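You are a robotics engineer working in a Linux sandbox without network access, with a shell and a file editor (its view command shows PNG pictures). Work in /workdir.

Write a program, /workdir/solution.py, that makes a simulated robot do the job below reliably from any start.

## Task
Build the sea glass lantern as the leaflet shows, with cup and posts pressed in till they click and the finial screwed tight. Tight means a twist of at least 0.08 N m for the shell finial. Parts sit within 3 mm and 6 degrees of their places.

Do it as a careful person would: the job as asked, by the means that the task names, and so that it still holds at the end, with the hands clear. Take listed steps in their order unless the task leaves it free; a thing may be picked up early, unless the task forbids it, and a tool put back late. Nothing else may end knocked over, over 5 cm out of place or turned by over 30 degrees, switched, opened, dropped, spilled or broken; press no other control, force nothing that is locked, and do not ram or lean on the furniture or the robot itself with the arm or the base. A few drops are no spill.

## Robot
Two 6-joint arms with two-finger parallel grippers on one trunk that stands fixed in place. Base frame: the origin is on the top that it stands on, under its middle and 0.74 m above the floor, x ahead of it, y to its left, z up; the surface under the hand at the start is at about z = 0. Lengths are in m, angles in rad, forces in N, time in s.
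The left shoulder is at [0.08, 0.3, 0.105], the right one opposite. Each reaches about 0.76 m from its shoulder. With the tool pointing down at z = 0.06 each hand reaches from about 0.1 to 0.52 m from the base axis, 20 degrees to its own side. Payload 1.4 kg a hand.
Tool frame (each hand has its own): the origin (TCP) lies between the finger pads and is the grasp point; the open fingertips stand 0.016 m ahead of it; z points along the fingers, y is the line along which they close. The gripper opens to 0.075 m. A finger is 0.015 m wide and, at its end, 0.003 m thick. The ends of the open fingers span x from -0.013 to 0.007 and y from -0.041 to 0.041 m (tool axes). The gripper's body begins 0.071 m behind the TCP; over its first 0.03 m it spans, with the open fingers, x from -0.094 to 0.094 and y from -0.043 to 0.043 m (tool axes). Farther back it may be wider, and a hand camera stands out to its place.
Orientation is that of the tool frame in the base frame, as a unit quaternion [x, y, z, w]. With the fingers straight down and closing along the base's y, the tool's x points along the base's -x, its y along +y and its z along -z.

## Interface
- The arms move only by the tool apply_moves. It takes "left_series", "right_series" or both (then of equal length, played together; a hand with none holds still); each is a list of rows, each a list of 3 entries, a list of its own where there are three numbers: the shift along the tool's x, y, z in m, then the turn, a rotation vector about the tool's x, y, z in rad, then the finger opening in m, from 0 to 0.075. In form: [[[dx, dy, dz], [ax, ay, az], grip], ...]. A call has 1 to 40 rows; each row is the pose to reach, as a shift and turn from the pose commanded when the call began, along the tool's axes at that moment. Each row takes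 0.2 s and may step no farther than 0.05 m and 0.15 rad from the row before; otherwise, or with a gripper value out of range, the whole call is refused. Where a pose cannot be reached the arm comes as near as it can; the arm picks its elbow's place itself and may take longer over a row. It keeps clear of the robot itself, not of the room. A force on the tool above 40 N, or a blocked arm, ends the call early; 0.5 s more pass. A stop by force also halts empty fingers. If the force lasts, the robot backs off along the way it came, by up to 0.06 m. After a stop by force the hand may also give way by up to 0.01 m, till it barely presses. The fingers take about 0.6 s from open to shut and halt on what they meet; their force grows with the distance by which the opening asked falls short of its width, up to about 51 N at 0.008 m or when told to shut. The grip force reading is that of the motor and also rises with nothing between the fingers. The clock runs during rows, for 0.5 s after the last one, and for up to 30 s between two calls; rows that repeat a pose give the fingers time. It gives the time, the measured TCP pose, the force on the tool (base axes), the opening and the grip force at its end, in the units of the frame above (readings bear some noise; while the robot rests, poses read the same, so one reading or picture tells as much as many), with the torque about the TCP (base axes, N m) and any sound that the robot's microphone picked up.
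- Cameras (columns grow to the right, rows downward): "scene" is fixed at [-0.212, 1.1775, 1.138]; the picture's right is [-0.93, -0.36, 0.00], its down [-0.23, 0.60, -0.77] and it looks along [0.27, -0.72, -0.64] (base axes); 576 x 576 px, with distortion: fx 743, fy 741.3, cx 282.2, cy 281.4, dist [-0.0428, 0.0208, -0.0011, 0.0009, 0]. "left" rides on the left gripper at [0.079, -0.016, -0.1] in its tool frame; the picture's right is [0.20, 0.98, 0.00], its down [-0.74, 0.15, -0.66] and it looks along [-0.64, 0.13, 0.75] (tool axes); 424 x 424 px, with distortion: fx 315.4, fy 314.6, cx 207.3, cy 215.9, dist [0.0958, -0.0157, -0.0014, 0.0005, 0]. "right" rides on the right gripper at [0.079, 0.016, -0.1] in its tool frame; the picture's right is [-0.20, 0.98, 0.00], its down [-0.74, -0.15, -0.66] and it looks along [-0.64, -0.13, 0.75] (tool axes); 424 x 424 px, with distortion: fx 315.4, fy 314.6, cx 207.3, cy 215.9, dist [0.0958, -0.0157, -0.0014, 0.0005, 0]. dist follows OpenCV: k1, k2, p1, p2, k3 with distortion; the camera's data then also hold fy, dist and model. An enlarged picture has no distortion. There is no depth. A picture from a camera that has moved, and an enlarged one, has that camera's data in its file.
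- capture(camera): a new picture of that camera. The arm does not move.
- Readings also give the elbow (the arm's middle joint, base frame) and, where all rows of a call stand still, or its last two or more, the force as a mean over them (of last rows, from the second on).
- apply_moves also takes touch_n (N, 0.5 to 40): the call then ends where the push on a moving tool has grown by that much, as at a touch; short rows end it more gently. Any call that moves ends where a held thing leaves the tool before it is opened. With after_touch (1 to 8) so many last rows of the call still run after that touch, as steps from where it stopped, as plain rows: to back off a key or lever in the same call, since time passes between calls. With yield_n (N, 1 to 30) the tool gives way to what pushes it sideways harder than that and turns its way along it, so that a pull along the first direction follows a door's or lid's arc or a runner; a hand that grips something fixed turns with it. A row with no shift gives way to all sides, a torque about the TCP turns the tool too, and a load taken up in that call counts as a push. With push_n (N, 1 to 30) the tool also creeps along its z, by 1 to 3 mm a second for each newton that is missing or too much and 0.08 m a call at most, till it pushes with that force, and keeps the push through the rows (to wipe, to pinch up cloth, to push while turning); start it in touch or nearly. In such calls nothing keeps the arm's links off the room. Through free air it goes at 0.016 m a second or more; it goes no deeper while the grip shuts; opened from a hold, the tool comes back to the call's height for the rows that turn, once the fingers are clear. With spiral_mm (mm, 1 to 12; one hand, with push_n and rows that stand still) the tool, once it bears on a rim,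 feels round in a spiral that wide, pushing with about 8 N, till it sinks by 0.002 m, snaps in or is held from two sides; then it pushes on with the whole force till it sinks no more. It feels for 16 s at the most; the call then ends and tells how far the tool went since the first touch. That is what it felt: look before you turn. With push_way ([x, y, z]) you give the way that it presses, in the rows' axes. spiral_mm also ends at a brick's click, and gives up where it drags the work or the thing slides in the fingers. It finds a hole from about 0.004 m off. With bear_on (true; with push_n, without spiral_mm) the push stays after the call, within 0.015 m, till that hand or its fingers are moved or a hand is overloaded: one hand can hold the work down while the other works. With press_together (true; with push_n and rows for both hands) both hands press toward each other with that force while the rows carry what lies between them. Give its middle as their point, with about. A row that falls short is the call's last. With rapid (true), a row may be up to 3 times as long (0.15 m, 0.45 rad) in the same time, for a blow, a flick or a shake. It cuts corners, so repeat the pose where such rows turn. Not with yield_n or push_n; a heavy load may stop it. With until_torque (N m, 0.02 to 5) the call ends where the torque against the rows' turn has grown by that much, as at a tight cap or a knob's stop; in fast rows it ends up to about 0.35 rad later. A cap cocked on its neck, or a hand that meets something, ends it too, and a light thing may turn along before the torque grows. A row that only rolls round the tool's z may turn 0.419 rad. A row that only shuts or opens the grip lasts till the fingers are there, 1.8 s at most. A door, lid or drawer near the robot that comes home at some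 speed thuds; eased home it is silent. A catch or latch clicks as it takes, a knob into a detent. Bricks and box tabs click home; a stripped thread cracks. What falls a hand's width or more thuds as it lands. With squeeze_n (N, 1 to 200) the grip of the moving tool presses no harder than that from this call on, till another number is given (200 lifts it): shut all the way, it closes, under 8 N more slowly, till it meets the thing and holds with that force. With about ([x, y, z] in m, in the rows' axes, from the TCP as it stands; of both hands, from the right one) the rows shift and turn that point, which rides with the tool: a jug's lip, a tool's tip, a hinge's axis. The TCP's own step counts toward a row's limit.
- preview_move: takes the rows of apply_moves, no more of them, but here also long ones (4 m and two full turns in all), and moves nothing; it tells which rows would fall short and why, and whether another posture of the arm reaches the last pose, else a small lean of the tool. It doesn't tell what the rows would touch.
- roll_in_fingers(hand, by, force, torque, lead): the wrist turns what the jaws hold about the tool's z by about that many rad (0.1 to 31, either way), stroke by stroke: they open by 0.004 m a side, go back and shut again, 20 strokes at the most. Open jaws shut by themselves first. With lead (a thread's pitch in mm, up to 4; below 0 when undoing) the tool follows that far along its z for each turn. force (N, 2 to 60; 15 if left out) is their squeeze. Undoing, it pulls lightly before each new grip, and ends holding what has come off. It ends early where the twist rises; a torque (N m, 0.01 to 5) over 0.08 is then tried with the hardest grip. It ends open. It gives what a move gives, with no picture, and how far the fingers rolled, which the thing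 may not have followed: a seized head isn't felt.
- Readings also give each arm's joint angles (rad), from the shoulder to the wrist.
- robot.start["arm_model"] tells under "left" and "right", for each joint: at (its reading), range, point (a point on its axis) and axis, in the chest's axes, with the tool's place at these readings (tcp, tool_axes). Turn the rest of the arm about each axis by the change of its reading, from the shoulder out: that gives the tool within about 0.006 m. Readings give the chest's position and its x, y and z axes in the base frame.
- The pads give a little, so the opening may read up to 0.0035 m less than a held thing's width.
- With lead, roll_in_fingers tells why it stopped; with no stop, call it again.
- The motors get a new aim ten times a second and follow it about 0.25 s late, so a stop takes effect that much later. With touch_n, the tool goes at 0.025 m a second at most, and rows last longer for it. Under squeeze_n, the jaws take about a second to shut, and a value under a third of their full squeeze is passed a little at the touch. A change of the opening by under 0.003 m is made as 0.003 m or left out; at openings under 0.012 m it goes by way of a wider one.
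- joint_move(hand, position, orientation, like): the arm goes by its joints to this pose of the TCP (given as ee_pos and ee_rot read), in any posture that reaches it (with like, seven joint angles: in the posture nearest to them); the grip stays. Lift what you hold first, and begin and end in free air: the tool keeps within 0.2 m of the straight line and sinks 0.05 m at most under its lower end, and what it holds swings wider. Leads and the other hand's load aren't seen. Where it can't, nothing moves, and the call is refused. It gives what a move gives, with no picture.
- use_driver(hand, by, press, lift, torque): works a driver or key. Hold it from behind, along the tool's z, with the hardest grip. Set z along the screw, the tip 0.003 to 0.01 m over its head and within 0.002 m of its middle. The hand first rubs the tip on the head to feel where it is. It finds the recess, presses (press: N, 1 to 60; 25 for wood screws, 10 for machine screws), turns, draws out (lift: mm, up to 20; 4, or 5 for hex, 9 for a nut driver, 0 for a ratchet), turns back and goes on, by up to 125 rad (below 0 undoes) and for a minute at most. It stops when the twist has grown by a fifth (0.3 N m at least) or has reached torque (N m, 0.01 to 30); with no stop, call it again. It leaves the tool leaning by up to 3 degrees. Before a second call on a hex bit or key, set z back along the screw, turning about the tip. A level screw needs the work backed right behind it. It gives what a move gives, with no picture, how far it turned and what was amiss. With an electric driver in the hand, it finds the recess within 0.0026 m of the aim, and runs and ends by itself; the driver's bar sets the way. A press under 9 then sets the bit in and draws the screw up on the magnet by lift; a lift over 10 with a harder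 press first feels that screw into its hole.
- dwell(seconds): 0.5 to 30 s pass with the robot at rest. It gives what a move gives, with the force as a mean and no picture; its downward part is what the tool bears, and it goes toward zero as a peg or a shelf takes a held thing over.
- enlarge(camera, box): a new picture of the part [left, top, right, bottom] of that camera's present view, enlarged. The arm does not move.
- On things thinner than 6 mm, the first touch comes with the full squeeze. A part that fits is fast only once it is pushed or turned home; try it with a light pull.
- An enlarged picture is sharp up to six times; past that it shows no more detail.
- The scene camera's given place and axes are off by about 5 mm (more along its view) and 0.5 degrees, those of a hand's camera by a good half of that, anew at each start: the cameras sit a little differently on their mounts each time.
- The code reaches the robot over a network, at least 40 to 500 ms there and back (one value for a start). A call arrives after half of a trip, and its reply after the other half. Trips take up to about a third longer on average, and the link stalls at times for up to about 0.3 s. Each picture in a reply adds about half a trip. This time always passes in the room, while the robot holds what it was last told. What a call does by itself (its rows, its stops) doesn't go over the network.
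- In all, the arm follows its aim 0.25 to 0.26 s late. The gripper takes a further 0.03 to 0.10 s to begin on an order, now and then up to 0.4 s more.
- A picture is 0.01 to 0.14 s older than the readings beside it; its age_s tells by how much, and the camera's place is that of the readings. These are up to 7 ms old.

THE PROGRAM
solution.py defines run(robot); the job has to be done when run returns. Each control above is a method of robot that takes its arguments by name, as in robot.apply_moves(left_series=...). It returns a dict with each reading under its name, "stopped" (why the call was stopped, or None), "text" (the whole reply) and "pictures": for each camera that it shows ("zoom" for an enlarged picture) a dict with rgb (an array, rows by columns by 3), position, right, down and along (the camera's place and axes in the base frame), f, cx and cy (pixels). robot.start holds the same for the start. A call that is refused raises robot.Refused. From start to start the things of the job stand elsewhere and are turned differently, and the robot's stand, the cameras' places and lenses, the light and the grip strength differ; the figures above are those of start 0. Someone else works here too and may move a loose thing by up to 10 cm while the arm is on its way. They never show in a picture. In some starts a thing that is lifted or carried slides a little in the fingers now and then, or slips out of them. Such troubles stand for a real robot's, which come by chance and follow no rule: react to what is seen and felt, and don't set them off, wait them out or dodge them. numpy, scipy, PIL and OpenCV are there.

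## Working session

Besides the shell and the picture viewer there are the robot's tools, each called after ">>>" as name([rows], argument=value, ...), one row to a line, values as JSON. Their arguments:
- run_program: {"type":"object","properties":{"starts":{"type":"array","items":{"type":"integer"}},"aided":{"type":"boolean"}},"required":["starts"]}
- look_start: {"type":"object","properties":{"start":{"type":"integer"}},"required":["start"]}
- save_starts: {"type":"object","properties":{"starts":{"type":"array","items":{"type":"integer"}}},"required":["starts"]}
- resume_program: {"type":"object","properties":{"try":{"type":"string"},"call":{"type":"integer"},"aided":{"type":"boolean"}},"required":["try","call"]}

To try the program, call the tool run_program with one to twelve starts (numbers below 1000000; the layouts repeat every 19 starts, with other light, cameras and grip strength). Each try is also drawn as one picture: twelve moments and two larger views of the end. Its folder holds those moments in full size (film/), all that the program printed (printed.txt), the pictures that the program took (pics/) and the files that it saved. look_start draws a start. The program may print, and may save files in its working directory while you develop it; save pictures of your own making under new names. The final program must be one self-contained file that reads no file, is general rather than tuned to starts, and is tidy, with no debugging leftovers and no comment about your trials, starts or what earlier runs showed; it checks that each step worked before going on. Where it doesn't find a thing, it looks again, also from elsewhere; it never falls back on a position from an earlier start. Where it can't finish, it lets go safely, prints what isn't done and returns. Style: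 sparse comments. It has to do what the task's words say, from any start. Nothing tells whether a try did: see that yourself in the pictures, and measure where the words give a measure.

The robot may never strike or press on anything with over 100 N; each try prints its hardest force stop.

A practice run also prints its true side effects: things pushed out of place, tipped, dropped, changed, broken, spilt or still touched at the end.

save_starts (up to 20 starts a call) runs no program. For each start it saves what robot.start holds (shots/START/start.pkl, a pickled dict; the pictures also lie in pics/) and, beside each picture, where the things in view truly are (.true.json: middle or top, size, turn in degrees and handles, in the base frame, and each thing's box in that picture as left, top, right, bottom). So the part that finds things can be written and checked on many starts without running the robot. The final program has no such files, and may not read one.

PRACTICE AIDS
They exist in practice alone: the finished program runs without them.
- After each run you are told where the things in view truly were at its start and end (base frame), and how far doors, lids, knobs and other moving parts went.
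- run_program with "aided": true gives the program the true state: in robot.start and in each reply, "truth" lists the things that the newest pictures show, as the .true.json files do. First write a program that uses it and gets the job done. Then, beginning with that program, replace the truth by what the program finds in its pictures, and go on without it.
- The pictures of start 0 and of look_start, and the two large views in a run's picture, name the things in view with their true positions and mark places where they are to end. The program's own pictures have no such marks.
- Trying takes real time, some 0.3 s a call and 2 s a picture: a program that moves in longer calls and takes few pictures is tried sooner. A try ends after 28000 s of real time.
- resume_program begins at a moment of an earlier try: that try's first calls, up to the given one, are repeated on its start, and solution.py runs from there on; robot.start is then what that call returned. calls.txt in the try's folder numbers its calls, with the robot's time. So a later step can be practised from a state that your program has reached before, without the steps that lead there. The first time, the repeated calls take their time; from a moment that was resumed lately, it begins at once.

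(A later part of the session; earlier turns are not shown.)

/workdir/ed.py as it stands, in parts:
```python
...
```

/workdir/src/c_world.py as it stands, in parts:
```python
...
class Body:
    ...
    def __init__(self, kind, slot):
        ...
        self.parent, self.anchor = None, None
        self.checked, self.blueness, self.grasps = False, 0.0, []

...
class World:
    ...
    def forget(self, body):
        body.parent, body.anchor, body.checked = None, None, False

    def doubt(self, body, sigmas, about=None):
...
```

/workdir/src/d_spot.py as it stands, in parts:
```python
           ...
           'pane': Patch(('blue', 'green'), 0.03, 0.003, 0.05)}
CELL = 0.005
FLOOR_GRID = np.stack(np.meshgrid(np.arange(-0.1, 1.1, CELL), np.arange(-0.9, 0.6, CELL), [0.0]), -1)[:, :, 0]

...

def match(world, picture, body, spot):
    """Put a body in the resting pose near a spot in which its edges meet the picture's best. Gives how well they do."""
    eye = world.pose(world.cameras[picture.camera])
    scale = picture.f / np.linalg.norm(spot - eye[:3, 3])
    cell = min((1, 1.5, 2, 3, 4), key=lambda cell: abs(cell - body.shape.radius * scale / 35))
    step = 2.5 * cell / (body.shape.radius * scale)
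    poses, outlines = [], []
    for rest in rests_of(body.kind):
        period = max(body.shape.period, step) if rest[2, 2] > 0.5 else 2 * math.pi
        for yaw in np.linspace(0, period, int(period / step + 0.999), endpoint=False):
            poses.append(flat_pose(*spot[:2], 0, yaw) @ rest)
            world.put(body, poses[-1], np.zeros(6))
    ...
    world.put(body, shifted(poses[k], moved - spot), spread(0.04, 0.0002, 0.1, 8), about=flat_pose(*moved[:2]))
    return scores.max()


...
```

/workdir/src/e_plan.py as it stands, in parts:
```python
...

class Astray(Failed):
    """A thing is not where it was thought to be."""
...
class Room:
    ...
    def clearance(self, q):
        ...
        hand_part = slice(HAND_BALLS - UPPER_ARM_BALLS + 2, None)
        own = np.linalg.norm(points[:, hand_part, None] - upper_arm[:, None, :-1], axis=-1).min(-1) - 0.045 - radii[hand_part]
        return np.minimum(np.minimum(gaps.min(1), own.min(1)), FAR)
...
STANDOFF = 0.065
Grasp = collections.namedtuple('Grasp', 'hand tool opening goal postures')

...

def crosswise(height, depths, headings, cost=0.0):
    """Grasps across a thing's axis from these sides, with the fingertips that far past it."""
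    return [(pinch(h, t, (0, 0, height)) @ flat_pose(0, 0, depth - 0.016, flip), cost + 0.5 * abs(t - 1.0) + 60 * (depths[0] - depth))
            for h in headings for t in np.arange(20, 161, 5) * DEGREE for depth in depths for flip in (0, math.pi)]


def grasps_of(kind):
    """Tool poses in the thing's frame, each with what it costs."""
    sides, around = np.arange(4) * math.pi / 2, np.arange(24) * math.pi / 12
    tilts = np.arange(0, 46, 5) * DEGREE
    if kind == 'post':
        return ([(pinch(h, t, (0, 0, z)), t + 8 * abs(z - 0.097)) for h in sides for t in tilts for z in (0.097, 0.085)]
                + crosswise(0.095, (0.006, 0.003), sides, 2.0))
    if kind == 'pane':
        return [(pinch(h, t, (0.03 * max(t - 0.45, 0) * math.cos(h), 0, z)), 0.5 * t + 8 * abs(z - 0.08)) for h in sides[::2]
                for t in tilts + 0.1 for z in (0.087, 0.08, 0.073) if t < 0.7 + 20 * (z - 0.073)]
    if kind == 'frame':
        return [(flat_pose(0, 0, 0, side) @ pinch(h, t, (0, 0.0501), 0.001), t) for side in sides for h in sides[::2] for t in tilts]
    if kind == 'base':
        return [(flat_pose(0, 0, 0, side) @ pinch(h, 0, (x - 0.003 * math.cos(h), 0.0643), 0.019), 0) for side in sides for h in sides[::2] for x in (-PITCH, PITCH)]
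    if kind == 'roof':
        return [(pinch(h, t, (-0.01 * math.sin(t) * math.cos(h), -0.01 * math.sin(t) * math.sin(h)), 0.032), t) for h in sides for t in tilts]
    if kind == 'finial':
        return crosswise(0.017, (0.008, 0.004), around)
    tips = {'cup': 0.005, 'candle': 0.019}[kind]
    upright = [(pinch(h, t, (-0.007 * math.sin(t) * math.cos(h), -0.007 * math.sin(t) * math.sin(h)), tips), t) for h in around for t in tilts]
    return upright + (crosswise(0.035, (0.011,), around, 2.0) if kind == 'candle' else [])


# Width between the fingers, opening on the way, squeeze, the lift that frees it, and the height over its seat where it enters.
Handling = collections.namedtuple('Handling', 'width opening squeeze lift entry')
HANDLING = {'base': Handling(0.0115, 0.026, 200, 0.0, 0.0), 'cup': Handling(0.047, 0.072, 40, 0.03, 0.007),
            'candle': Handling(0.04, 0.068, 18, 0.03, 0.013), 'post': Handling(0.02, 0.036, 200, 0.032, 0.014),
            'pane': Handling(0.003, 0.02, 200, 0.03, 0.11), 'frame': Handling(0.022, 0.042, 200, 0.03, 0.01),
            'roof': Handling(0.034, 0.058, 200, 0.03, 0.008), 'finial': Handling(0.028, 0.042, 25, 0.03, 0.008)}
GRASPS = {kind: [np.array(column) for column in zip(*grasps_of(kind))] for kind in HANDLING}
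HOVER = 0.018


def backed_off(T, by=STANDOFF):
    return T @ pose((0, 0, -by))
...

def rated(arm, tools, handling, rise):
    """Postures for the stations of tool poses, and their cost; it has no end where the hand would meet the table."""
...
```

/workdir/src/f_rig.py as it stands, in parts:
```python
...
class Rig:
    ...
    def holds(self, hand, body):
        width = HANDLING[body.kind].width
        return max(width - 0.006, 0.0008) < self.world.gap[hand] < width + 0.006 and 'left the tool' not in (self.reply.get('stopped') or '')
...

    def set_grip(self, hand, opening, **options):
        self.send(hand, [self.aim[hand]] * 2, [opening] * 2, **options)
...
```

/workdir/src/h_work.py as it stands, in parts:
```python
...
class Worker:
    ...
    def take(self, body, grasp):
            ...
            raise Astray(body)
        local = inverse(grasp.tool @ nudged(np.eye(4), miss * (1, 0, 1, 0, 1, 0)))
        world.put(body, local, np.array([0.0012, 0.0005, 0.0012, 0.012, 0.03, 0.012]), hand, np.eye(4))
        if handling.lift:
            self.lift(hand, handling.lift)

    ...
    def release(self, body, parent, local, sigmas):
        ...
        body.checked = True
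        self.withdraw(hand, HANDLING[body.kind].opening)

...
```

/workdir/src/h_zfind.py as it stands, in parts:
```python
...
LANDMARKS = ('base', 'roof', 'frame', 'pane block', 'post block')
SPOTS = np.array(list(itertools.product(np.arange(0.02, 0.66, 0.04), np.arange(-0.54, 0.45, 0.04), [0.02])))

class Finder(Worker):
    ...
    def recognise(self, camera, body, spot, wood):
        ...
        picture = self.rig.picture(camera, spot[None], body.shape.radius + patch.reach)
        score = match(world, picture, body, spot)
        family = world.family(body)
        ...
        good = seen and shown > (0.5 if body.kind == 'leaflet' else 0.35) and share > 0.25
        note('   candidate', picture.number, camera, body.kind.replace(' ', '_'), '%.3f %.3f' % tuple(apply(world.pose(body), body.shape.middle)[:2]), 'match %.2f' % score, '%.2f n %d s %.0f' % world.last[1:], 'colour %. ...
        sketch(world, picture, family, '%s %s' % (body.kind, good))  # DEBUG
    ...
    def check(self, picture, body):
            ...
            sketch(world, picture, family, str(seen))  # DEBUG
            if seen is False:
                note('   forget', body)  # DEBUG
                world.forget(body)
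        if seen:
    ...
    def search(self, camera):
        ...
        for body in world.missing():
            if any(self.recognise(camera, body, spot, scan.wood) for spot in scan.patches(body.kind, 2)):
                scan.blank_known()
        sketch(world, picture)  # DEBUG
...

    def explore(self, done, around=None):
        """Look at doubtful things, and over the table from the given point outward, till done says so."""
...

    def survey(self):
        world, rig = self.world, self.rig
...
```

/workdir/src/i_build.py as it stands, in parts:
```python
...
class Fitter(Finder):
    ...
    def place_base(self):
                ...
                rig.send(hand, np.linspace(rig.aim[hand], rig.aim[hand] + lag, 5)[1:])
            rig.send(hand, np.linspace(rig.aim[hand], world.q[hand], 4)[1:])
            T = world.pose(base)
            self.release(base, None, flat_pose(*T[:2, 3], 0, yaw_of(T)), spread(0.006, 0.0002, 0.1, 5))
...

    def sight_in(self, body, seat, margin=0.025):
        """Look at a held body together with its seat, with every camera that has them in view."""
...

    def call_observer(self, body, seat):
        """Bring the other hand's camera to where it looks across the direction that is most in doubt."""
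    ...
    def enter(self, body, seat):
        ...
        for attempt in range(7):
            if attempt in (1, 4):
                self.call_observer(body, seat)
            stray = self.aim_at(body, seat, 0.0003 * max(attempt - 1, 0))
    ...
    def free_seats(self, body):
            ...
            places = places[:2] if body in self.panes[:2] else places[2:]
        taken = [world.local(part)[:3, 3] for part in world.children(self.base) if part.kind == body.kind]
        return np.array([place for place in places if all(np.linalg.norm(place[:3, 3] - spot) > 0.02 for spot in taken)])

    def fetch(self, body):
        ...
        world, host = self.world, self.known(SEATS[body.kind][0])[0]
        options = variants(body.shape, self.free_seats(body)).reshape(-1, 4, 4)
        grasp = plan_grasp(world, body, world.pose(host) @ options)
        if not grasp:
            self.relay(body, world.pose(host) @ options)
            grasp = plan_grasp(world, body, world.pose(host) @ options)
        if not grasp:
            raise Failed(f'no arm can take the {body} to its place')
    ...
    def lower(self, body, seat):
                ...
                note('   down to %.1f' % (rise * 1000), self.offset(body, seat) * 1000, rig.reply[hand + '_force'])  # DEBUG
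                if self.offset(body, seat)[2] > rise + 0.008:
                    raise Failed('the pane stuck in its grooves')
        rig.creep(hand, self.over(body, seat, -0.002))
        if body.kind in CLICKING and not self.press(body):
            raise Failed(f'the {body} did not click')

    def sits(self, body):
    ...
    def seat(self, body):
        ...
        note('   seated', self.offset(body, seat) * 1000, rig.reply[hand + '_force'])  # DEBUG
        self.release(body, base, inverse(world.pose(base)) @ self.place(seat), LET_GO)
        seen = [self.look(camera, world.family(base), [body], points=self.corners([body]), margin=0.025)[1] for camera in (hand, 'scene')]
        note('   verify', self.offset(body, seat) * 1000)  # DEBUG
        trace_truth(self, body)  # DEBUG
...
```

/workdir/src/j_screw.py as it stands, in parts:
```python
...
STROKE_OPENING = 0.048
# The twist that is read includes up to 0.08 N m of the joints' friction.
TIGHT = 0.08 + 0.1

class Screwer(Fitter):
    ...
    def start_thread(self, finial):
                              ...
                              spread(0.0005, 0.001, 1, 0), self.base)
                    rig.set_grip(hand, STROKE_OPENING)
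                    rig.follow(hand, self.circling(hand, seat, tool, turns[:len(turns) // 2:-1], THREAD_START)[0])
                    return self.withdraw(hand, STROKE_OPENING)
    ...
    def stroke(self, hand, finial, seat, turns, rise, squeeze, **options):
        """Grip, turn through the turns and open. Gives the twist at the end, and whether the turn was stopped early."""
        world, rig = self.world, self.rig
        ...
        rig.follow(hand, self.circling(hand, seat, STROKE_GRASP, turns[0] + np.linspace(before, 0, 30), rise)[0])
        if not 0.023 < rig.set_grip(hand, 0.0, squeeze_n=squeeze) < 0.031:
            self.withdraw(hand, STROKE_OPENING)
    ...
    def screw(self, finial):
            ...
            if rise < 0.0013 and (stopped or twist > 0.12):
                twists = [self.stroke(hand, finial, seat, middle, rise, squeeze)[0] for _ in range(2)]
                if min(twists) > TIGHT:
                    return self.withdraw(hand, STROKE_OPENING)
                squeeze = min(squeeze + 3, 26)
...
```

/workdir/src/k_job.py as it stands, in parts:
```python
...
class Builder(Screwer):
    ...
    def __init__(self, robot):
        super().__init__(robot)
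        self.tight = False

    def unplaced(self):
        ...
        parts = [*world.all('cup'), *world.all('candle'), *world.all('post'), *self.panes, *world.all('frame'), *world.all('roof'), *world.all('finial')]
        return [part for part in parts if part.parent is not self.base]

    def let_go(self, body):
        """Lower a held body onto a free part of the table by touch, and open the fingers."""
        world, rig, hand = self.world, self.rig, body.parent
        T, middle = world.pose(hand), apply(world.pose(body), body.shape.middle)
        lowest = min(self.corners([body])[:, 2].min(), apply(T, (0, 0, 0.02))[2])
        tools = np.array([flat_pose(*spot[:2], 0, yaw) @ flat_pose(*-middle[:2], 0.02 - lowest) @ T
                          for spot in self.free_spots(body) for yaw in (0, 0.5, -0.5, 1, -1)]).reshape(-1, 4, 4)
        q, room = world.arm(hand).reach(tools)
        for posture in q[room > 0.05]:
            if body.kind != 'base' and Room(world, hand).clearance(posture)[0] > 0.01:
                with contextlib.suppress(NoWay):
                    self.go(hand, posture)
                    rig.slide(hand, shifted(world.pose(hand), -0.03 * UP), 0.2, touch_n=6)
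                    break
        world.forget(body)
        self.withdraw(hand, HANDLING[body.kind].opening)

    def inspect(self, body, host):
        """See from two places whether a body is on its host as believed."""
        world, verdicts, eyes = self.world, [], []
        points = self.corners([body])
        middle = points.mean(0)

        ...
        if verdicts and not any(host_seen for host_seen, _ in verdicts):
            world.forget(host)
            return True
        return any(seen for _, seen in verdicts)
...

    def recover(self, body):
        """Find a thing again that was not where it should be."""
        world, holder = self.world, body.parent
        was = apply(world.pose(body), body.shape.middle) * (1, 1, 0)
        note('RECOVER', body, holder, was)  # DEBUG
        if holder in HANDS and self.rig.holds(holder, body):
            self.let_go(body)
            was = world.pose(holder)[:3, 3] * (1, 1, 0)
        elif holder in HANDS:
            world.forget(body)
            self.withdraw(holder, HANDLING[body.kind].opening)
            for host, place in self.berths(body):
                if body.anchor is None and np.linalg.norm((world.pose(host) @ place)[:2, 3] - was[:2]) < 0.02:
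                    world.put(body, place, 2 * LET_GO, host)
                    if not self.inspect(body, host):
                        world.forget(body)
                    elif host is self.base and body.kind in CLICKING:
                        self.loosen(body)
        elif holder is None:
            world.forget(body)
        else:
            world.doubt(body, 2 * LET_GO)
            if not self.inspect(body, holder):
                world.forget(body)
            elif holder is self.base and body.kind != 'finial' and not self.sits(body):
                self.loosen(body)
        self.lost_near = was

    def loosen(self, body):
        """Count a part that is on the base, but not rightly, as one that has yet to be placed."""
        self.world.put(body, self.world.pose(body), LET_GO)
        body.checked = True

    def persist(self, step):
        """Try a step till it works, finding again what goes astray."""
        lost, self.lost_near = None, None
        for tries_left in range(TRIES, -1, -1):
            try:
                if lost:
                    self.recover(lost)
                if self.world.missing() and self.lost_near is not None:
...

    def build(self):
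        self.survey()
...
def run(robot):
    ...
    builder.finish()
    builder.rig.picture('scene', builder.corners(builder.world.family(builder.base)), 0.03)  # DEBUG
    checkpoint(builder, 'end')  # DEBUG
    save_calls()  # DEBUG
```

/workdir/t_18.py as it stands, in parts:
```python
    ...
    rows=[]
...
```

View /workdir/pics/v.png

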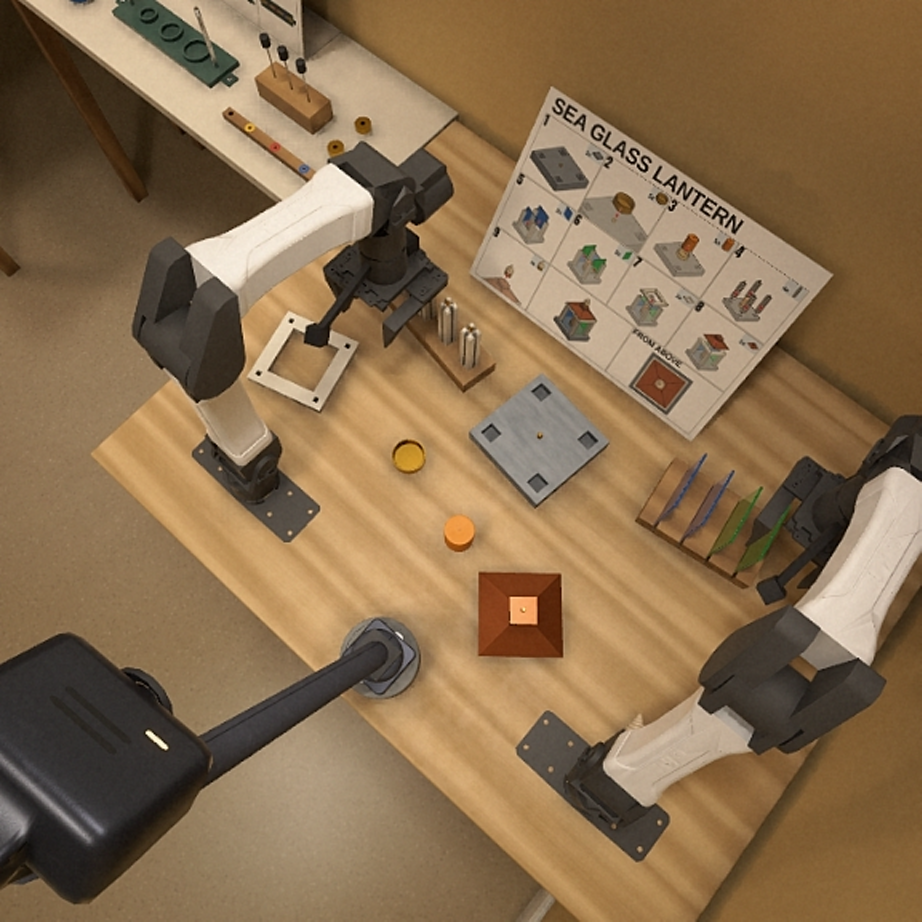

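```bash
cd /workdir && cp -r src old/src_022 && cat > e1.py <<'E'
from ed import *
# --- bodies
sub('c_world',"self.checked, self.blueness, self.grasps = False, 0.0, []","self.checked, self.seated, self.blueness, self.grasps, self.lost_at = False, False, 0.0, [], None")
sub('c_world',"""        body.parent, body.anchor, body.checked = None, None, False
""","""        body.parent, body.anchor, body.checked, body.seated = None, None, False, False

    def lose(self, body):
        body.lost_at = apply(self.pose(body), body.shape.middle) * (1, 1, 0)
        self.forget(body)
""")
# --- leaflet
sub('d_spot',"""        period = max(body.shape.period, step) if rest[2, 2] > 0.5 else 2 * math.pi
        for yaw in np.linspace(0, period, int(period / step + 0.999), endpoint=False):
""","""        period = max(body.shape.period, step) if abs(rest[2, 2]) > 0.5 else 2 * math.pi
        period = LEAFLET_TURN if body.kind == 'leaflet' else period
        for yaw in np.linspace(-period / 2, period / 2, int(period / step + 0.999), endpoint=False):
""")
sub('d_spot',"CELL = 0.005\n","# The leaflet faces the robot, within this range.\nLEAFLET_TURN = 0.7\nCELL = 0.005\n")
# --- grasps with their own width
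between('e_plan',"def crosswise(","def backed_off",'''def crosswise(height, depths, headings, cost=0.0):
    """Grasps across a thing's axis from these sides, with the fingertips that far past it."""
    return [(pinch(h, t, (0, 0, height)) @ flat_pose(0, 0, depth - 0.016, flip), cost + 0.5 * abs(t - 1.0) + 60 * (depths[0] - depth))
            for h in headings for t in np.arange(20, 161, 5) * DEGREE for depth in depths for flip in (0, math.pi)]


def lengthwise(length, depth, headings, cost):
    """Grasps on the two ends of a thing, with how much longer it is than wide."""
    return [(pinch(h, math.pi / 2, (0, 0, length / 2)) @ flat_pose(0, 0, depth - 0.016, flip), cost, length)
            for h in headings for flip in (-math.pi / 2, math.pi / 2)]


def grasps_of(kind):
    """Tool poses in the thing's frame, each with what it costs, and with the width gripped where that is not the usual one."""
    sides, around = np.arange(4) * math.pi / 2, np.arange(24) * math.pi / 12
    tilts = np.arange(0, 46, 5) * DEGREE
    if kind == 'post':
        return ([(pinch(h, t, (0, 0, z)), t + 8 * abs(z - 0.097)) for h in sides for t in tilts for z in (0.097, 0.085)]
                + crosswise(0.095, (0.006, 0.003), sides, 2.0))
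    if kind == 'pane':
        return [(pinch(h, t, (0.03 * max(t - 0.45, 0) * math.cos(h), 0, z)), 0.5 * t + 8 * abs(z - 0.08)) for h in sides[::2]
                for t in tilts + 0.1 for z in (0.087, 0.08, 0.073) if t < 0.7 + 20 * (z - 0.073)]
    if kind == 'frame':
        return [(flat_pose(0, 0, 0, side) @ pinch(h, t, (0, 0.0501), 0.001), t) for side in sides for h in sides[::2] for t in tilts]
    if kind == 'base':
        return [(flat_pose(0, 0, 0, side) @ pinch(h, 0, (x - 0.003 * math.cos(h), 0.0643), 0.019), 0) for side in sides for h in sides[::2] for x in (-PITCH, PITCH)]
    if kind == 'roof':
        return [(pinch(h, t, (-0.01 * math.sin(t) * math.cos(h), -0.01 * math.sin(t) * math.sin(h)), 0.032), t) for h in sides for t in tilts]
    if kind == 'finial':
        return crosswise(0.017, (0.008, 0.004), around) + lengthwise(0.044, 0.008, around, 2.0)
    tips = {'cup': 0.005, 'candle': 0.019}[kind]
    upright = [(pinch(h, t, (-0.007 * math.sin(t) * math.cos(h), -0.007 * math.sin(t) * math.sin(h)), tips), t) for h in around for t in tilts]
    return upright + (crosswise(0.035, (0.011,), around, 2.0) if kind == 'candle' else [])


# Width between the fingers, the room that they leave on the way, squeeze, the lift that frees it, and the height over its seat where it enters.
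Handling = collections.namedtuple('Handling', 'width room squeeze lift entry')
HANDLING = {'base': Handling(0.0115, 0.0145, 200, 0.0, 0.0), 'cup': Handling(0.047, 0.025, 40, 0.03, 0.007),
            'candle': Handling(0.04, 0.028, 18, 0.03, 0.013), 'post': Handling(0.02, 0.016, 200, 0.032, 0.014),
            'pane': Handling(0.003, 0.017, 200, 0.03, 0.11), 'frame': Handling(0.022, 0.02, 200, 0.03, 0.01),
            'roof': Handling(0.034, 0.024, 200, 0.03, 0.008), 'finial': Handling(0.028, 0.014, 25, 0.03, 0.008)}
GRASPS = {kind: [np.array(column) for column in zip(*[(*grasp, handling.width)[:3] for grasp in grasps_of(kind)])]
          for kind, handling in HANDLING.items()}
HOVER = 0.018


''')
sub('e_plan','"""Grasps on the two ends of a thing, with how much longer it is than wide."""','"""Grasps on the two ends of a thing."""')
sub('e_plan',"'hand tool opening goal postures'","'hand tool width opening goal postures'")
between('e_plan',"def rated(",None,'''def rated(arm, tools, openings, rise):
    """Postures for the stations of tool poses, and their cost; it has no end where the hand would meet the table."""
    corners = np.array([(-0.094, 0.043, -0.06), (-0.094, -0.043, -0.06), (0.1, 0.02, -0.09), (0.1, -0.02, -0.09)])
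    tips = tools[..., 2, 3] + 0.016 * tools[..., 2, 2] - openings / 2 * np.abs(tools[..., 2, 1])
    above = np.minimum(apply(tools, corners)[..., 2].min(-1), tips) > 0.001
    # High up, the wrist turns freely only with the camera under the hand.
    above &= (tools[..., 2, 0] < 0.1) | (tools[..., 2, 3] < 0.1)
    q, cost = np.zeros(above.shape + (3, 6)), np.full(above.shape, np.inf)
    q[above], room = arm.reach(stations(tools[above], rise))
    cost[above] = comfort(q[above], room)
    return q, cost


def ease(world, kind, start, goals):
    """For each row of goals, the least cost of taking a thing from start to one of them, judged by reach alone."""
    handling, (tools, costs, widths) = HANDLING[kind], GRASPS[kind]
    least = np.full(goals.shape[:-3], np.inf)
    for arm in map(world.arm, HANDS):
        cost = costs + rated(arm, start @ tools, widths + handling.room, handling.lift)[1]
        good = np.argsort(cost)[:min(32, np.isfinite(cost).sum())]
        if len(good):
            cost = cost[good] + rated(arm, goals[..., None, :, :] @ tools[good], widths[good] + handling.room, handling.entry + HOVER)[1]
            least = np.minimum(least, cost.min((-1, -2)))
    return least


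def plan_grasp(world, body, goals, start=None, hover=None, spare=0.0):
    """The best way to take the body from where it is and to leave it at one of the goals, or None."""
    handling, held = HANDLING[body.kind], body.parent in HANDS and start is None
    start = world.pose(body) if start is None else start
    tools, costs, widths = (inverse(world.local(body))[None], 0, np.array([body.grasps[-1].width])) if held else GRASPS[body.kind]
    openings, options, rooms, found = widths + handling.room, [], {}, {}
    for hand in [body.parent] if held else HANDS:
        picks, cost = rated(world.arm(hand), start @ tools, openings, handling.lift)
        cost = np.zeros(1) if held else costs + cost
        for tried in body.grasps:
            cost += 0.3 * (hand == tried.hand) * (np.linalg.norm(tools[:, :3, :3] - tried.tool[:3, :3], axis=(1, 2)) < 0.5)
        good = np.flatnonzero(np.isfinite(cost))
        places, more = rated(world.arm(hand), goals @ tools[good, None], openings[good, None], handling.entry + HOVER if hover is None else hover)
        cost = cost[good, None] + more
        options += [(cost[i, j], hand, good[i], j, picks[good[i]], places[i, j]) for i, j in np.argwhere(np.isfinite(cost))]
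        rooms.update({(hand, opening): Room(world, hand, opening, [body], ()) for opening in set(openings[good])})

    def tightness(key, q, spare=0.0):
        if key not in found:
            clear = rooms[key[0], openings[key[1]]].clearance(np.vstack([np.linspace(q[0], q[1], 4), q[2]])).min() - spare
            found[key] = np.inf if clear < (0.0015 if body.kind != 'base' else -0.009) else 60 * max(0.006 - clear, 0)
        return found[key]

    best, best_cost = None, np.inf
    for cost, hand, i, j, pick, place in sorted(options, key=lambda option: option[0]):
        if cost >= best_cost or len(found) > 600:
            break
        cost += 0 if held else tightness((hand, i), pick)
        cost += tightness((hand, i, j), place, spare) if cost < best_cost else 0
        if cost < best_cost:
            best, best_cost = Grasp(hand, tools[i], widths[i], openings[i], j, place if held else pick), cost
    return best
''')
sub('f_rig',"width = HANDLING[body.kind].width","width = body.grasps[-1].width")
sub('h_work',"self.withdraw(hand, HANDLING[body.kind].opening)","self.withdraw(hand, body.grasps[-1].opening)")
sub('h_work',"""        local = inverse(grasp.tool @ nudged(np.eye(4), miss * (1, 0, 1, 0, 1, 0)))
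""","""        local = inverse(grasp.tool @ nudged(np.eye(4), miss * (1, 0, 1, 0, 1, 0)))
        rise = handling.entry + HOVER if body.root.kind == 'base' else handling.lift
""")
sub('h_work',"self.lift(hand, handling.lift)","self.lift(hand, rise)")
# --- finding
between('h_zfind',"        score = match(","        note('   candidate'",'''        match(world, picture, body, spot)
        family = world.family(body)
        world.last = ('', 0, 0, 0)  # DEBUG
        seen = observe(world, picture, family, 0.8, 70, each=0.55)
        shown = len(tints_of(world, picture, family)) / sum(len(member.shape.skin) for member in family)
        tint = tints_of(world, picture, family if body.kind in RACKS else [body])
        share = likeness(tint - wood, patch.colours).mean() if len(tint) else 0
        good = seen and shown > (0.5 if body.kind == 'leaflet' else 0.35) and (share > 0.25 or (body.lost_at is not None and body.kind in RACKS))
''')
sub('h_zfind',"'match %.2f' % score, ","")
sub('d_spot','''Put a body in the resting pose near a spot in which its edges meet the picture's best. Gives how well they do.''','''Put a body in the resting pose near a spot in which its edges meet the picture's best.''')
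sub('d_spot',"    return scores.max()\n","")
sub('h_zfind',"""            if seen is False:
                note('   forget', body)  # DEBUG
                world.forget(body)""","""            if seen is False and (body.kind not in RACKS or world.children(body)):
                note('   forget', body)  # DEBUG
                world.lose(body)""")
sub('h_zfind',"""            if any(self.recognise(camera, body, spot, scan.wood) for spot in scan.patches(body.kind, 2)):
""","""            spots = list(scan.patches(body.kind, 2))
            if body.lost_at is not None and self.in_view(camera, body.lost_at[None] + 0.01 * UP)[0]:
                spots.append(body.lost_at + PATCHES[body.kind].height * UP)
            if any(self.recognise(camera, body, spot, scan.wood) for spot in spots):
""")
between('h_zfind',"    def explore(","    def survey",'''    def explore(self, done):
        """Look at doubtful things, and over the table from where things were lost, till done says so."""
        world = self.world
        lost = [body.lost_at for body in world.missing() if body.lost_at is not None]
        distances = np.linalg.norm(SPOTS - (lost[0] if lost else (0.3, -0.1, 0)), axis=1)
        worth = 1 / (1 + (distances / (0.1 if lost else 0.4)) ** 2)
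        close = np.linalg.norm(SPOTS[:, None] - SPOTS, axis=2) < 0.1
        self.search('scene')
        for count in range(VIEWS):
            if done():
                return
            if world.unchecked() and (count % 3 < 2 or not world.missing()):
                family = world.family(self.random.choice(world.unchecked()))
                points = self.corners(family)
            else:
                spots = close[np.argmax(close @ (worth * self.vacant(SPOTS, 0.02)))]
                family, points = (), SPOTS[spots]
                worth[spots] *= 0.4
            middle = points.mean(0)
            nearer = HANDS[int(middle[1] < self.random.normal(0, 0.1))]
            for hand in sorted((nearer, other(nearer)), key=lambda hand: len(world.children(hand))):
                self.park(other(hand))
                if self.watch(hand, points, lambda q, eyes: 0.5 - 0.5 * unit(eyes - middle)[:, 2], (0.3, 0.5), (35, 90), but=family):
                    note('explore', hand, middle, [str(body) for body in world.missing()], [str(body) for body in world.unchecked()])  # DEBUG
                    self.search(hand)
                    worth[self.in_view(hand, SPOTS)] *= 0.6
                    break
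        for body in world.unchecked():
            body.checked = True
        if self.wanted():
            raise NotFound('not found: ' + ', '.join(map(str, self.wanted())))

    def wanted(self):
        return [body for body in self.world.missing() if body.kind != 'leaflet']

''')
sub('h_zfind',"SPOTS = np","VIEWS = 45\nSPOTS = np")
sub('e_plan',"class Astray",'''class NotFound(Failed):
    """A thing was looked for in vain."""


class Astray''')
# --- fitting
between('i_build',"    def sight_in(","    def call_observer",'''    def sight_in(self, body, seat, margin=0.025, last_try=False):
        """Look at a held body together with its seat, with every camera that has them in view."""
        world, hand, points = self.world, body.parent, self.meeting(body, seat)
        verdicts = []
        for camera in (hand, 'scene', other(hand)):
            if camera == hand or self.in_view(camera, points, [body, seat.host]).mean() > 0.5:
                verdicts.append(self.look(camera, world.family(self.base), [body], points=points, margin=margin if camera == hand else 0.03))
                note('   sight', camera, verdicts[-1], self.offset(body, seat) * 1000, '+-%.2f' % (1000 * world.doubt_between(body, seat.host, points.mean(0))[0]))  # DEBUG
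        for thing, seen in zip((self.base, body), zip(*verdicts)):
            if False in seen and True not in seen:
                if last_try:
                    raise Astray(thing)
                self.call_observer(body, seat)
                return self.sight_in(body, seat, 0.1, True)

''')
sub('i_build',"""            if attempt in (1, 4):
""","""            if attempt in (1, 4) or (attempt == 0 and world.doubt_between(body, seat.host, self.place(seat)[:3, 3])[0] > 0.002):
""")
sub('i_build',"if part.kind == body.kind]","if part.kind == body.kind and part.seated]")
sub('i_build',"""                if self.offset(body, seat)[2] > rise + 0.008:
                    raise Failed('the pane stuck in its grooves')
""","""                if self.offset(body, seat)[2] > rise + 0.008:
                    if self.offset(body, seat)[2] > PANE_HEIGHT / 2:
                        raise Failed('the pane stuck in its grooves')
                    # It is the grip that makes it bind: let go, it slides the rest of the way.
                    return rig.relax(hand)
""")
sub('f_rig',"    def set_grip(",'''    def relax(self, hand):
        self.send(hand, np.linspace(self.aim[hand], self.world.q[hand] + self.bias[hand], 4)[1:])

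    def set_grip(''')
sub('i_build',"            rig.send(hand, np.linspace(rig.aim[hand], world.q[hand], 4)[1:])\n","            rig.relax(hand)\n")
sub('i_build',"""        self.release(body, base, inverse(world.pose(base)) @ self.place(seat), LET_GO)
""","""        self.release(body, base, inverse(world.pose(base)) @ self.place(seat), LET_GO)
        body.seated = True
""")
sub('i_build',"""        options = variants(body.shape, self.free_seats(body)).reshape(-1, 4, 4)
        grasp = plan_grasp(world, body, world.pose(host) @ options)
        if not grasp:
            self.relay(body, world.pose(host) @ options)
            grasp = plan_grasp(world, body, world.pose(host) @ options)
""","""        options = self.free_seats(body)
        grasp = plan_grasp(world, body, world.pose(host) @ options)
        if not grasp:
            self.relay(body, world.pose(host) @ options)
            grasp = plan_grasp(world, body, world.pose(host) @ options)
""")
sub('i_build',"""        return np.array([place for place in places if all(np.linalg.norm(place[:3, 3] - spot) > 0.02 for spot in taken)])
""","""        places = [place for place in places if all(np.linalg.norm(place[:3, 3] - spot) > 0.02 for spot in taken)]
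        return variants(body.shape, np.array(places)).reshape(-1, 4, 4)
""")
# --- screwing
sub('j_screw',"""# The twist that is read includes up to 0.08 N m of the joints' friction.
TIGHT = 0.08 + 0.1""","""# Twice the twist that is asked for, since it is only reckoned from the motors.
TIGHT = 2 * 0.08""")
sub('j_screw',"""                    rig.set_grip(hand, STROKE_OPENING)
                    rig.follow(hand, self.circling(hand, seat, tool, turns[:len""","""                    finial.seated = True
                    rig.set_grip(hand, STROKE_OPENING)
                    rig.follow(hand, self.circling(hand, seat, tool, turns[:len""")
sub('j_screw',"if not 0.023 < rig.set_grip(hand, 0.0, squeeze_n=squeeze) < 0.031:","if squeeze and not 0.023 < rig.set_grip(hand, 0.0, squeeze_n=squeeze) < 0.031:")
sub('j_screw','''"""Grip, turn through the turns and open. Gives''','''"""Grip (unless squeeze is 0), turn through the turns and open. Gives''')
sub('j_screw',"""                twists = [self.stroke(hand, finial, seat, middle, rise, squeeze)[0] for _ in range(2)]
                if min(twists) > TIGHT:
""","""                idle, *twists = [self.stroke(hand, finial, seat, middle, rise, grip)[0] for grip in (0, squeeze, squeeze)]
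                if min(twists) - max(idle, 0) > TIGHT:
""")
# --- job
sub('k_job',"if part.parent is not self.base]","if not part.seated]")
between('k_job',"    def let_go(","    def inspect",'''    def let_go(self, body):
        """Lower a held body onto a free part of the table till it rests, and open the fingers."""
        world, rig, hand = self.world, self.rig, body.parent
        T, middle, room = world.pose(hand), apply(world.pose(body), body.shape.middle), Room(world, hand)
        lowest, height = min(self.corners([body])[:, 2].min(), apply(T, (0, 0, 0.02))[2]), room.floor + 0.025
        tools = np.array([flat_pose(*spot[:2], 0, yaw) @ flat_pose(*-middle[:2], height - lowest) @ T
                          for spot in self.free_spots(body) for yaw in (0, 0.5, -0.5, 1, -1)]).reshape(-1, 4, 4)
        q, reach = world.arm(hand).reach(tools)
        for posture, tool in zip(q[reach > 0.05], tools[reach > 0.05]):
            if body.kind != 'base' and room.clearance(posture)[0] > 0.01:
                with contextlib.suppress(NoWay):
                    self.go(hand, posture)
                    for depth in np.arange(0.01, height + 0.02, 0.01):
                        self.slide_in_reach(hand, shifted(tool, -depth * UP), 0.2)
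                        if world.pose(hand)[2, 3] > tool[2, 3] - depth + 0.005:
                            break
                    rig.relax(hand)
                    break
        world.lose(body)
        self.withdraw(hand, body.grasps[-1].opening)

''')
sub('k_job',"            world.forget(host)\n","            world.lose(host)\n")
between('k_job',"    def recover(","    def build",'''    def recover(self, body):
        """See what has become of a thing that was not where it should be."""
        world, holder = self.world, body.parent
        note('RECOVER', body, holder, world.pose(body)[:3, 3])  # DEBUG
        if holder in HANDS and self.rig.holds(holder, body):
            self.let_go(body)
        elif holder in HANDS:
            world.lose(body)
            self.withdraw(holder, body.grasps[-1].opening)
            for host, place in self.berths(body):
                if body.anchor is None and np.linalg.norm((world.pose(host) @ place)[:2, 3] - body.lost_at[:2]) < 0.02:
                    world.put(body, place, 2 * LET_GO, host)
                    if not self.inspect(body, host):
                        world.forget(body)
                    elif host is self.base:
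                        body.seated = body.kind not in CLICKING and self.sits(body)
        elif holder is None:
            world.lose(body)
        else:
            world.doubt(body, 2 * LET_GO)
            if not self.inspect(body, holder):
                world.lose(body)
            elif body.seated and body.kind != 'finial':
                body.seated = self.sits(body)

    def persist(self, step):
        """Try a step till it works, finding again what goes astray."""
        world, lost = self.world, None
        for tries_left in range(TRIES, -1, -1):
            try:
                if lost:
                    self.recover(lost)
                if self.wanted():
                    self.base_placed &= self.base.anchor is not None
                    self.explore(lambda: not self.wanted() + world.unchecked())
                return step()
            except (Failed, self.rig.robot.Refused) as trouble:
                note('TROUBLE', trouble)  # DEBUG
                checkpoint(self, 'trouble%d' % self.rig.robot.calls)  # DEBUG
                lost = getattr(trouble, 'body', None)
                if not tries_left or isinstance(trouble, NotFound):
                    raise

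    def next_step(self):
        world, part = self.world, (self.unplaced() or [None])[0]
        if not self.base_placed and not any(post.seated for post in world.all('post')):
            if part.parent in HANDS:
                self.relay(part, world.pose(self.known(SEATS[part.kind][0])[0]) @ self.free_seats(part))
            self.place_base()
            self.base_placed = True
        if part is None:
            self.screw(world.all('finial')[0])
            self.tight = True
        elif part.kind == 'finial':
            self.start_thread(part)
        else:
            self.seat(part)

''')
sub('k_job',"self.tight = False","self.base_placed, self.tight = False, False")
sub('k_job',"    builder.rig.picture('scene', builder.corners(builder.world.family(builder.base)), 0.03)  # DEBUG\n","    if builder.base.anchor is not None:  # DEBUG\n        builder.rig.picture('scene', builder.corners(builder.world.family(builder.base)), 0.03)  # DEBUG\n")
E
python3 e1.py && ./mk.sh && grep -n "\.opening" src/[a-k]_*.py | grep HANDLING; sed -i "s/w.wall=table_edge.*/w.wall=-0.485 if s in (6,10,11,13,16,18) else -0.58/" t_fin.py; OMP_NUM_THREADS=1 python3 t_fin.py
```

```text
0 wall -0.58 base [0.213 0.05 ] [ 0.4467 -0.1087] [-0.2588 -0.9659] ('right', 50, array([ 0.1 ,  0.43,  2.07,  0.37,  0.65, -2.03])) 0.0s
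1 wall -0.58 base [ 0.331 -0.098] [ 0.3086 -0.454 ] [ 0.2924 -0.9563] None 0.1s
     relay finial [ 0.2844 -0.3556  0.014 ] [0.7071 0.7071 0.    ]
     take right [-0.62  0.21  2.02  0.79 -0.11 -0.65]
     0.3s
2 wall -0.58 base [ 0.203 -0.104] [ 0.3109 -0.3211] [0.2756 0.9613] ('right', 60, array([ 0.38,  0.41,  1.98,  1.1 , -0.4 ,  0.84])) 0.0s
3 wall -0.58 base [ 0.184 -0.022] [ 0.3027 -0.2302] [-0.4848  0.8746] None 0.1s
     relay finial [ 0.2844 -0.2044  0.014 ] [ 0.7071 -0.7071  0.    ]
     take right [ 0.13  0.09  2.19  0.91  0.08 -1.19]
     0.6s
4 wall -0.58 base [ 0.248  -0.0619] [ 0.4727 -0.4869] [0.1045 0.9945] ('right', 70, array([-0.16,  0.69,  1.43,  1.01, -0.35,  1.63])) 0.0s
5 wall -0.58 base [ 0.248 -0.052] [ 0.2433 -0.5073] [-0.9703  0.2419] None 0.0s
     relay finial [ 0.244 -0.502  0.014] [-1.  0.  0.]
     take right [-0.73 -0.15  2.4   0.54 -0.11  0.54]
     0.2s
6 wall -0.48 base [0.252 0.06 ] [ 0.5776 -0.304 ] [-0.5736  0.8192] None 0.0s
     relay finial [ 0.4356 -0.3644  0.014 ] [-0.7071 -0.7071  0.    ]
     take right [-0.06  0.78  1.18  0.88  0.02 -0.93]
     0.5s
7 wall -0.58 base [ 0.1805 -0.04  ] [ 0.3765 -0.1839] [-0.9336  0.3584] None 0.0s
     relay finial [ 0.38  -0.202  0.014] [0. 1. 0.]
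     take right [ 0.25  0.54  1.62  1.14  0.1  -0.61]
     0.5s
8 wall -0.58 base [ 0.335 -0.05 ] [ 0.1329 -0.1953] [-0.9063  0.4226] ('right', 75, array([ 1.72, -0.33,  2.59,  1.02, -0.21,  0.97])) 0.0s
9 wall -0.58 base [ 0.284 -0.154] [ 0.5812 -0.4781] [0.9903 0.1392] None 0.0s
     relay finial [ 0.2444 -0.3956  0.014 ] [0.7071 0.7071 0.    ]
     take right [-0.36  0.96  0.88  0.84  0.24  0.44]
     0.1s
10 wall -0.48 base [0.3239 0.034 ] [ 0.2644 -0.2457] [-0.1564  0.9877] ('right', 75, array([ 0.7 ,  0.07,  2.27,  0.95, -0.22,  1.01])) 0.0s
11 missing ['candle']
11 wall -0.48 base [0.366 0.029] [ 0.1099 -0.2339] [ 0.9613 -0.2756] ('right', 60, array([ 0.14,  0.04,  2.48,  1.12,  0.21, -0.37])) 0.0s
12 wall -0.58 base [ 0.331  -0.0404] [ 0.2828 -0.3564] [ 0.6018 -0.7986] ('right', 75, array([-0.46,  0.35,  1.93,  1.11,  0.11, -0.46])) 0.0s
13 wall -0.48 base [0.271 0.022] [ 0.5483 -0.2852] [ 0.9848 -0.1736] None 0.0s
     relay finial [ 0.4044 -0.3556  0.014 ] [0.7071 0.7071 0.    ]
     take right [-0.07  0.88  1.02  0.96  0.22 -0.17]
     0.3s
14 wall -0.58 base [ 0.347 -0.046] [ 0.5646 -0.3866] [-0.7071  0.7071] None 0.0s
     relay finial [ 0.3156 -0.3644  0.014 ] [-0.7071 -0.7071  0.    ]
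     take right [-0.09  0.68  1.38  0.68 -0.33 -0.63]
     0.4s
15 wall -0.58 base [ 0.323 -0.076] [ 0.2781 -0.4481] [-0.6428 -0.766 ] None 0.1s
     relay finial [ 0.3244 -0.3956  0.014 ] [0.7071 0.7071 0.    ]
     take right [-0.71  0.05  2.19  0.91 -0.18 -1.56]
     0.7s
16 wall -0.48 base [0.257 0.028] [ 0.1537 -0.3716] [0.9205 0.3907] ('right', 60, array([-0.07,  0.17,  2.33,  1.13, -0.23,  0.42])) 0.0s
17 wall -0.58 base [ 0.3169 -0.102 ] [ 0.1595 -0.4069] [-0.0698  0.9976] None 0.1s
     relay finial [ 0.2044 -0.3956  0.014 ] [0.7071 0.7071 0.    ]
     take right [-0.8  -0.51  2.61  0.92 -0.12 -0.69]
     0.4s
18 wall -0.48 base [0.322 0.038] [ 0.1247 -0.3096] [0.9205 0.3907] None 0.1s
no arm can take the finial to its place
     1.6s
```

```bash
cd /workdir && sed -i "s/tools,costs=GRASPS/tools,costs,widths=GRASPS/; s/rated(w.arm(hand),T@tools,H,H.lift)/rated(w.arm(hand),T@tools,widths+H.room,H.lift)/; s/Room(w,hand,H.opening/Room(w,hand,0.058/; s/np.flatnonzero(np.isfinite(c))/np.flatnonzero(np.isfinite(c)\&(widths>0.04))/" t_18.py && OMP_NUM_THREADS=1 python3 t_18.py
```

```text
[[-0.3907 -0.      0.9205  0.1247]
 [ 0.9205 -0.      0.3907 -0.3096]
 [ 0.      1.      0.      0.014 ]
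 [ 0.      0.      0.      1.    ]]
left 1
[-0.009 -0.025 -0.01 ] [ 0.276 -0.651 -0.707] [ 0.921  0.391 -0.   ] [-1.478  0.867  1.162  0.355  0.208  0.23 ]
right 7
[-0.005 -0.007 -0.012] [-0.101  0.238 -0.966] [0.921 0.391 0.   ] [-0.603 -0.324  2.605  1.093  0.133 -0.552]
[-0.019 -0.022 -0.025] [ 0. -0. -1.] [ 0.921  0.391 -0.   ] [-0.388 -0.626  2.671  1.109 -0.005 -0.782]
[-0.025 -0.026 -0.029] [ 0.195 -0.46  -0.866] [-0.921 -0.391 -0.   ] [ 1.274 -0.285  2.726  1.118 -0.317  0.634]
[-0.028 -0.028 -0.035] [ 0.101 -0.238 -0.966] [-0.921 -0.391 -0.   ] [ 1.01  -0.627  2.743  1.183 -0.204  0.948]
[-0.03  -0.031 -0.035] [ 0.101 -0.238 -0.966] [ 0.921  0.391 -0.   ] [ 0.017 -0.829  2.709  1.173 -0.242 -1.174]
[-0.029 -0.034 -0.04 ] [ 0. -0. -1.] [-0.921 -0.391 -0.   ] [ 0.531 -0.816  2.726  1.242  0.006  1.442]
```

```bash
cd /workdir && cat >> t_18.py <<'E'
print('components')
hand='right'; arm=w.arm(hand)
q,c=rated(arm,T@tools,widths+H.room,H.lift); rows=[]
for i in np.flatnonzero(np.isfinite(c)):
    p,r=arm_balls(arm,q[i],widths[i]+H.room); hp,hr=p[:,HAND_BALLS:],r[HAND_BALLS:]
    sh=links(q[i])[1]; sh=arm.foot@sh
    loc=np.einsum('nij,nkj->nki',inverse(sh)[:,:3,:3],hp)+inverse(sh)[:,None,:3,3]
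    own=np.linalg.norm(loc-np.clip(loc*(0,0,1),0,0.2),axis=-1)-hr
    foot=np.hypot(*(hp-FOOT[hand])[...,:2].T).T-hr; foot[hp[...,2]-hr>0.08]=1
    G=T@tools[i]; rows.append((own.min(),foot.min(),widths[i],G[:3,2],G[:3,1],q[i,1],np.unravel_index(own.argmin(),own.shape)))
for r in sorted(rows,key=lambda r:-r[0])[:10]: print(*[np.round(x,3) for x in r])
E
OMP_NUM_THREADS=1 python3 t_18.py | sed -n '/components/,$p'; ls runs | grep -E "start(18|37)"
```

```text
components
0.045 0.052 0.044 [-0.195  0.46  -0.866] [0.921 0.391 0.   ] [-0.719 -0.005  2.518  1.117  0.212 -0.4  ] [  2 105]
0.033 0.053 0.044 [-0.101  0.238 -0.966] [0.921 0.391 0.   ] [-0.603 -0.324  2.605  1.093  0.133 -0.552] [  2 111]
0.031 0.067 0.028 [-0.611 -0.029 -0.791] [-0.377  0.889  0.259] [0.102 0.247 2.333 1.231 0.034 0.395] [ 1 23]
0.03 0.064 0.028 [-0.611 -0.029 -0.791] [-0.377  0.889  0.259] [0.102 0.249 2.348 1.214 0.034 0.394] [ 1 23]
0.028 0.067 0.028 [-0.548  0.011 -0.837] [-0.377  0.889  0.259] [0.072 0.156 2.37  1.205 0.051 0.415] [ 1 23]
0.027 0.057 0.028 [ 0.06   0.302 -0.951] [-0.377  0.889  0.259] [-0.364 -0.565  2.637  1.135  0.305  0.75 ] [ 1 23]
0.027 0.064 0.028 [-0.548  0.011 -0.837] [-0.377  0.889  0.259] [0.073 0.159 2.384 1.188 0.052 0.414] [ 1 23]
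0.026 0.029 0.028 [ 0.141  0.331 -0.933] [-0.377  0.889  0.259] [-0.455 -0.636  2.677  1.132  0.362  0.826] [ 1 22]
0.025 0.051 0.028 [ 0.141  0.331 -0.933] [-0.377  0.889  0.259] [-0.469 -0.638  2.662  1.154  0.362  0.84 ] [ 1 22]
0.025 0.066 0.028 [-0.481  0.051 -0.875] [-0.377  0.889  0.259] [0.04  0.065 2.406 1.182 0.07  0.438] [ 1 23]
020_start37
```

```bash
cd /workdir && grep -n "finial" runs/020_start37/log.txt | head -12; python3 - <<'E'
import re
L=[l for l in open('/workdir/runs/020_start37/log.txt') if 'finial' in l and 'candidate' in l and l.strip().endswith('True')]
print(L)
E
```

```text
10:  20    candidate 10 scene finial 0.063 0.207 match 0.38 0.46 n 120 s 3 colour 0.11 shown 1.00 False
11:  21    candidate 11 scene finial 0.033 -0.216 match 0.32 0.23 n 73 s 0 colour 0.08 shown 1.00 False
15:  26    candidate 13 left finial 0.284 0.085 match 0.34 0.45 n 40 s 3 colour 0.34 shown 0.91 False
16:  27    candidate 14 left finial 0.207 -0.043 match 0.28 0.24 n 94 s 2 colour 0.03 shown 0.98 False
21:  34    candidate 16 left finial 0.272 0.081 match 0.27 0.29 n 45 s 1 colour 0.07 shown 1.00 False
26:  41    candidate 19 left finial 0.181 0.406 match 0.37 0.23 n 146 s 0 colour 0.79 shown 0.67 False
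27:  42    candidate 20 left finial 0.065 0.374 match 0.27 0.40 n 77 s 0 colour 0.02 shown 0.32 False
32:  47    candidate 22 left finial 0.292 0.001 match 0.36 0.23 n 128 s 2 colour 0.36 shown 0.39 False
33:  48    candidate 23 left finial 0.267 0.019 match 0.14 0.12 n 166 s 1 colour 0.50 shown 1.00 False
39:  55    candidate 26 left finial 0.237 0.051 match 0.22 0.00 n 0 s 2 colour 0.55 shown 0.45 False
40:  56    candidate 27 left finial 0.312 0.082 match 0.35 0.00 n 0 s 5 colour 0.05 shown 0.20 False
45:  61    candidate 29 left finial 0.224 0.327 match 0.34 0.11 n 140 s 6 colour 0.76 shown 0.70 False
[' 148    candidate 68 left finial 0.147 -0.303 match 0.76 0.83 n 160 s 0 colour 0.80 shown 1.00 True\n']
```

```bash
cd /workdir && python3 - <<'E'
from ed import *
sub('e_plan',"axis=-1).min(-1) - 0.045 - radii[hand_part]","axis=-1).min(-1) - 0.03 - radii[hand_part]")
E
OMP_NUM_THREADS=1 python3 t_fin.py 18 17 16 8 11; cat > t_leaf.py <<'E'
exec(open('lib.py').read())
note=lambda *a:None
for s in range(19):
    st=pickle.load(open(f'shots/{s}/start.pkl','rb')); w=World(st); pic=Picture('scene',st['pictures']['scene']); sc=Scan(w,pic); b=w.all('leaflet')[0]; out=[]
    for spot in sc.patches('leaflet',2):
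        x,P=w.x.copy(),w.P.copy(); match(w,pic,b,spot); w.last=('',0,0,0); seen=observe(w,pic,[b],0.8,70,each=0.55); t=tints_of(w,pic,[b]); T=w.pose(b)
        out.append('%s %.3f %.3f yaw %.0f  %.2f n%d  col %.2f shown %.2f |'%(seen,T[0,3],T[1,3],yaw_of(T)/DEGREE,*w.last[1:3],likeness(t-sc.wood,PATCHES['leaflet'].colours).mean() if len(t) else 0,len(t)/300)); w.x,w.P=x,P; w.forget(b)
        if seen: break
    print(s,*out)
E
OMP_NUM_THREADS=1 python3 t_leaf.py
```

```text
18 wall -0.48 base [0.322 0.038] [ 0.1247 -0.3096] [0.9205 0.3907] None 0.1s
no arm can take the finial to its place
     1.6s
17 wall -0.58 base [ 0.3169 -0.102 ] [ 0.1595 -0.4069] [-0.0698  0.9976] ('right', 70, array([ 0.11, -0.33,  2.68,  1.08, -0.34,  1.53])) 0.0s
16 wall -0.48 base [0.257 0.028] [ 0.1537 -0.3716] [0.9205 0.3907] ('right', 65, array([-0.1 ,  0.08,  2.37,  1.1 , -0.2 ,  0.46])) 0.0s
8 wall -0.58 base [ 0.335 -0.05 ] [ 0.1329 -0.1953] [-0.9063  0.4226] ('right', 75, array([ 1.72, -0.33,  2.59,  1.02, -0.21,  0.97])) 0.0s
11 missing ['candle']
11 wall -0.48 base [0.366 0.029] [ 0.1099 -0.2339] [ 0.9613 -0.2756] ('right', 60, array([ 0.14,  0.04,  2.48,  1.12,  0.21, -0.37])) 0.0s
0 None 0.592 -0.083 yaw -8  0.00 n0  col 0.84 shown 0.48 | False 0.042 0.009 yaw 2  0.58 n77  col 0.18 shown 0.75 |
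1 True 0.607 -0.082 yaw -1  0.98 n156  col 0.83 shown 1.00 |
2 True 0.623 -0.113 yaw 1  0.96 n136  col 0.79 shown 0.96 |
3 True 0.588 -0.042 yaw 0  1.00 n143  col 0.81 shown 1.00 |
4 True 0.603 -0.080 yaw 1  1.00 n125  col 0.80 shown 1.00 |
5 True 0.599 -0.102 yaw 1  0.99 n122  col 0.82 shown 0.94 |
6 True 0.606 0.024 yaw 0  1.00 n123  col 0.80 shown 1.00 |
7 True 0.585 -0.122 yaw 4  0.87 n67  col 0.76 shown 0.62 |
8 True 0.620 -0.099 yaw -0  1.00 n107  col 0.80 shown 0.79 |
9 None 0.603 -0.081 yaw 0  0.00 n0  col 0.88 shown 0.52 | False 0.006 0.176 yaw 5  0.71 n109  col 0.10 shown 0.81 |
10 True 0.602 0.001 yaw -0  1.00 n127  col 0.82 shown 1.00 |
11 True 0.616 0.030 yaw -0  0.99 n83  col 0.83 shown 0.68 |
12 True 0.599 -0.085 yaw 0  1.00 n118  col 0.81 shown 0.95 |
13 True 0.598 -0.019 yaw -2  0.99 n89  col 0.80 shown 0.76 |
14 None 0.629 -0.085 yaw 0  0.00 n0  col 0.74 shown 0.73 | False 0.157 0.503 yaw 7  0.67 n87  col 0.05 shown 0.99 |
15 True 0.606 -0.085 yaw -0  1.00 n125  col 0.79 shown 1.00 |
16 True 0.615 0.030 yaw 0  1.00 n78  col 0.81 shown 0.80 |
17 True 0.626 -0.079 yaw -0  1.00 n83  col 0.81 shown 0.61 |
18 True 0.595 0.078 yaw -0  1.00 n132  col 0.81 shown 1.00 |
```

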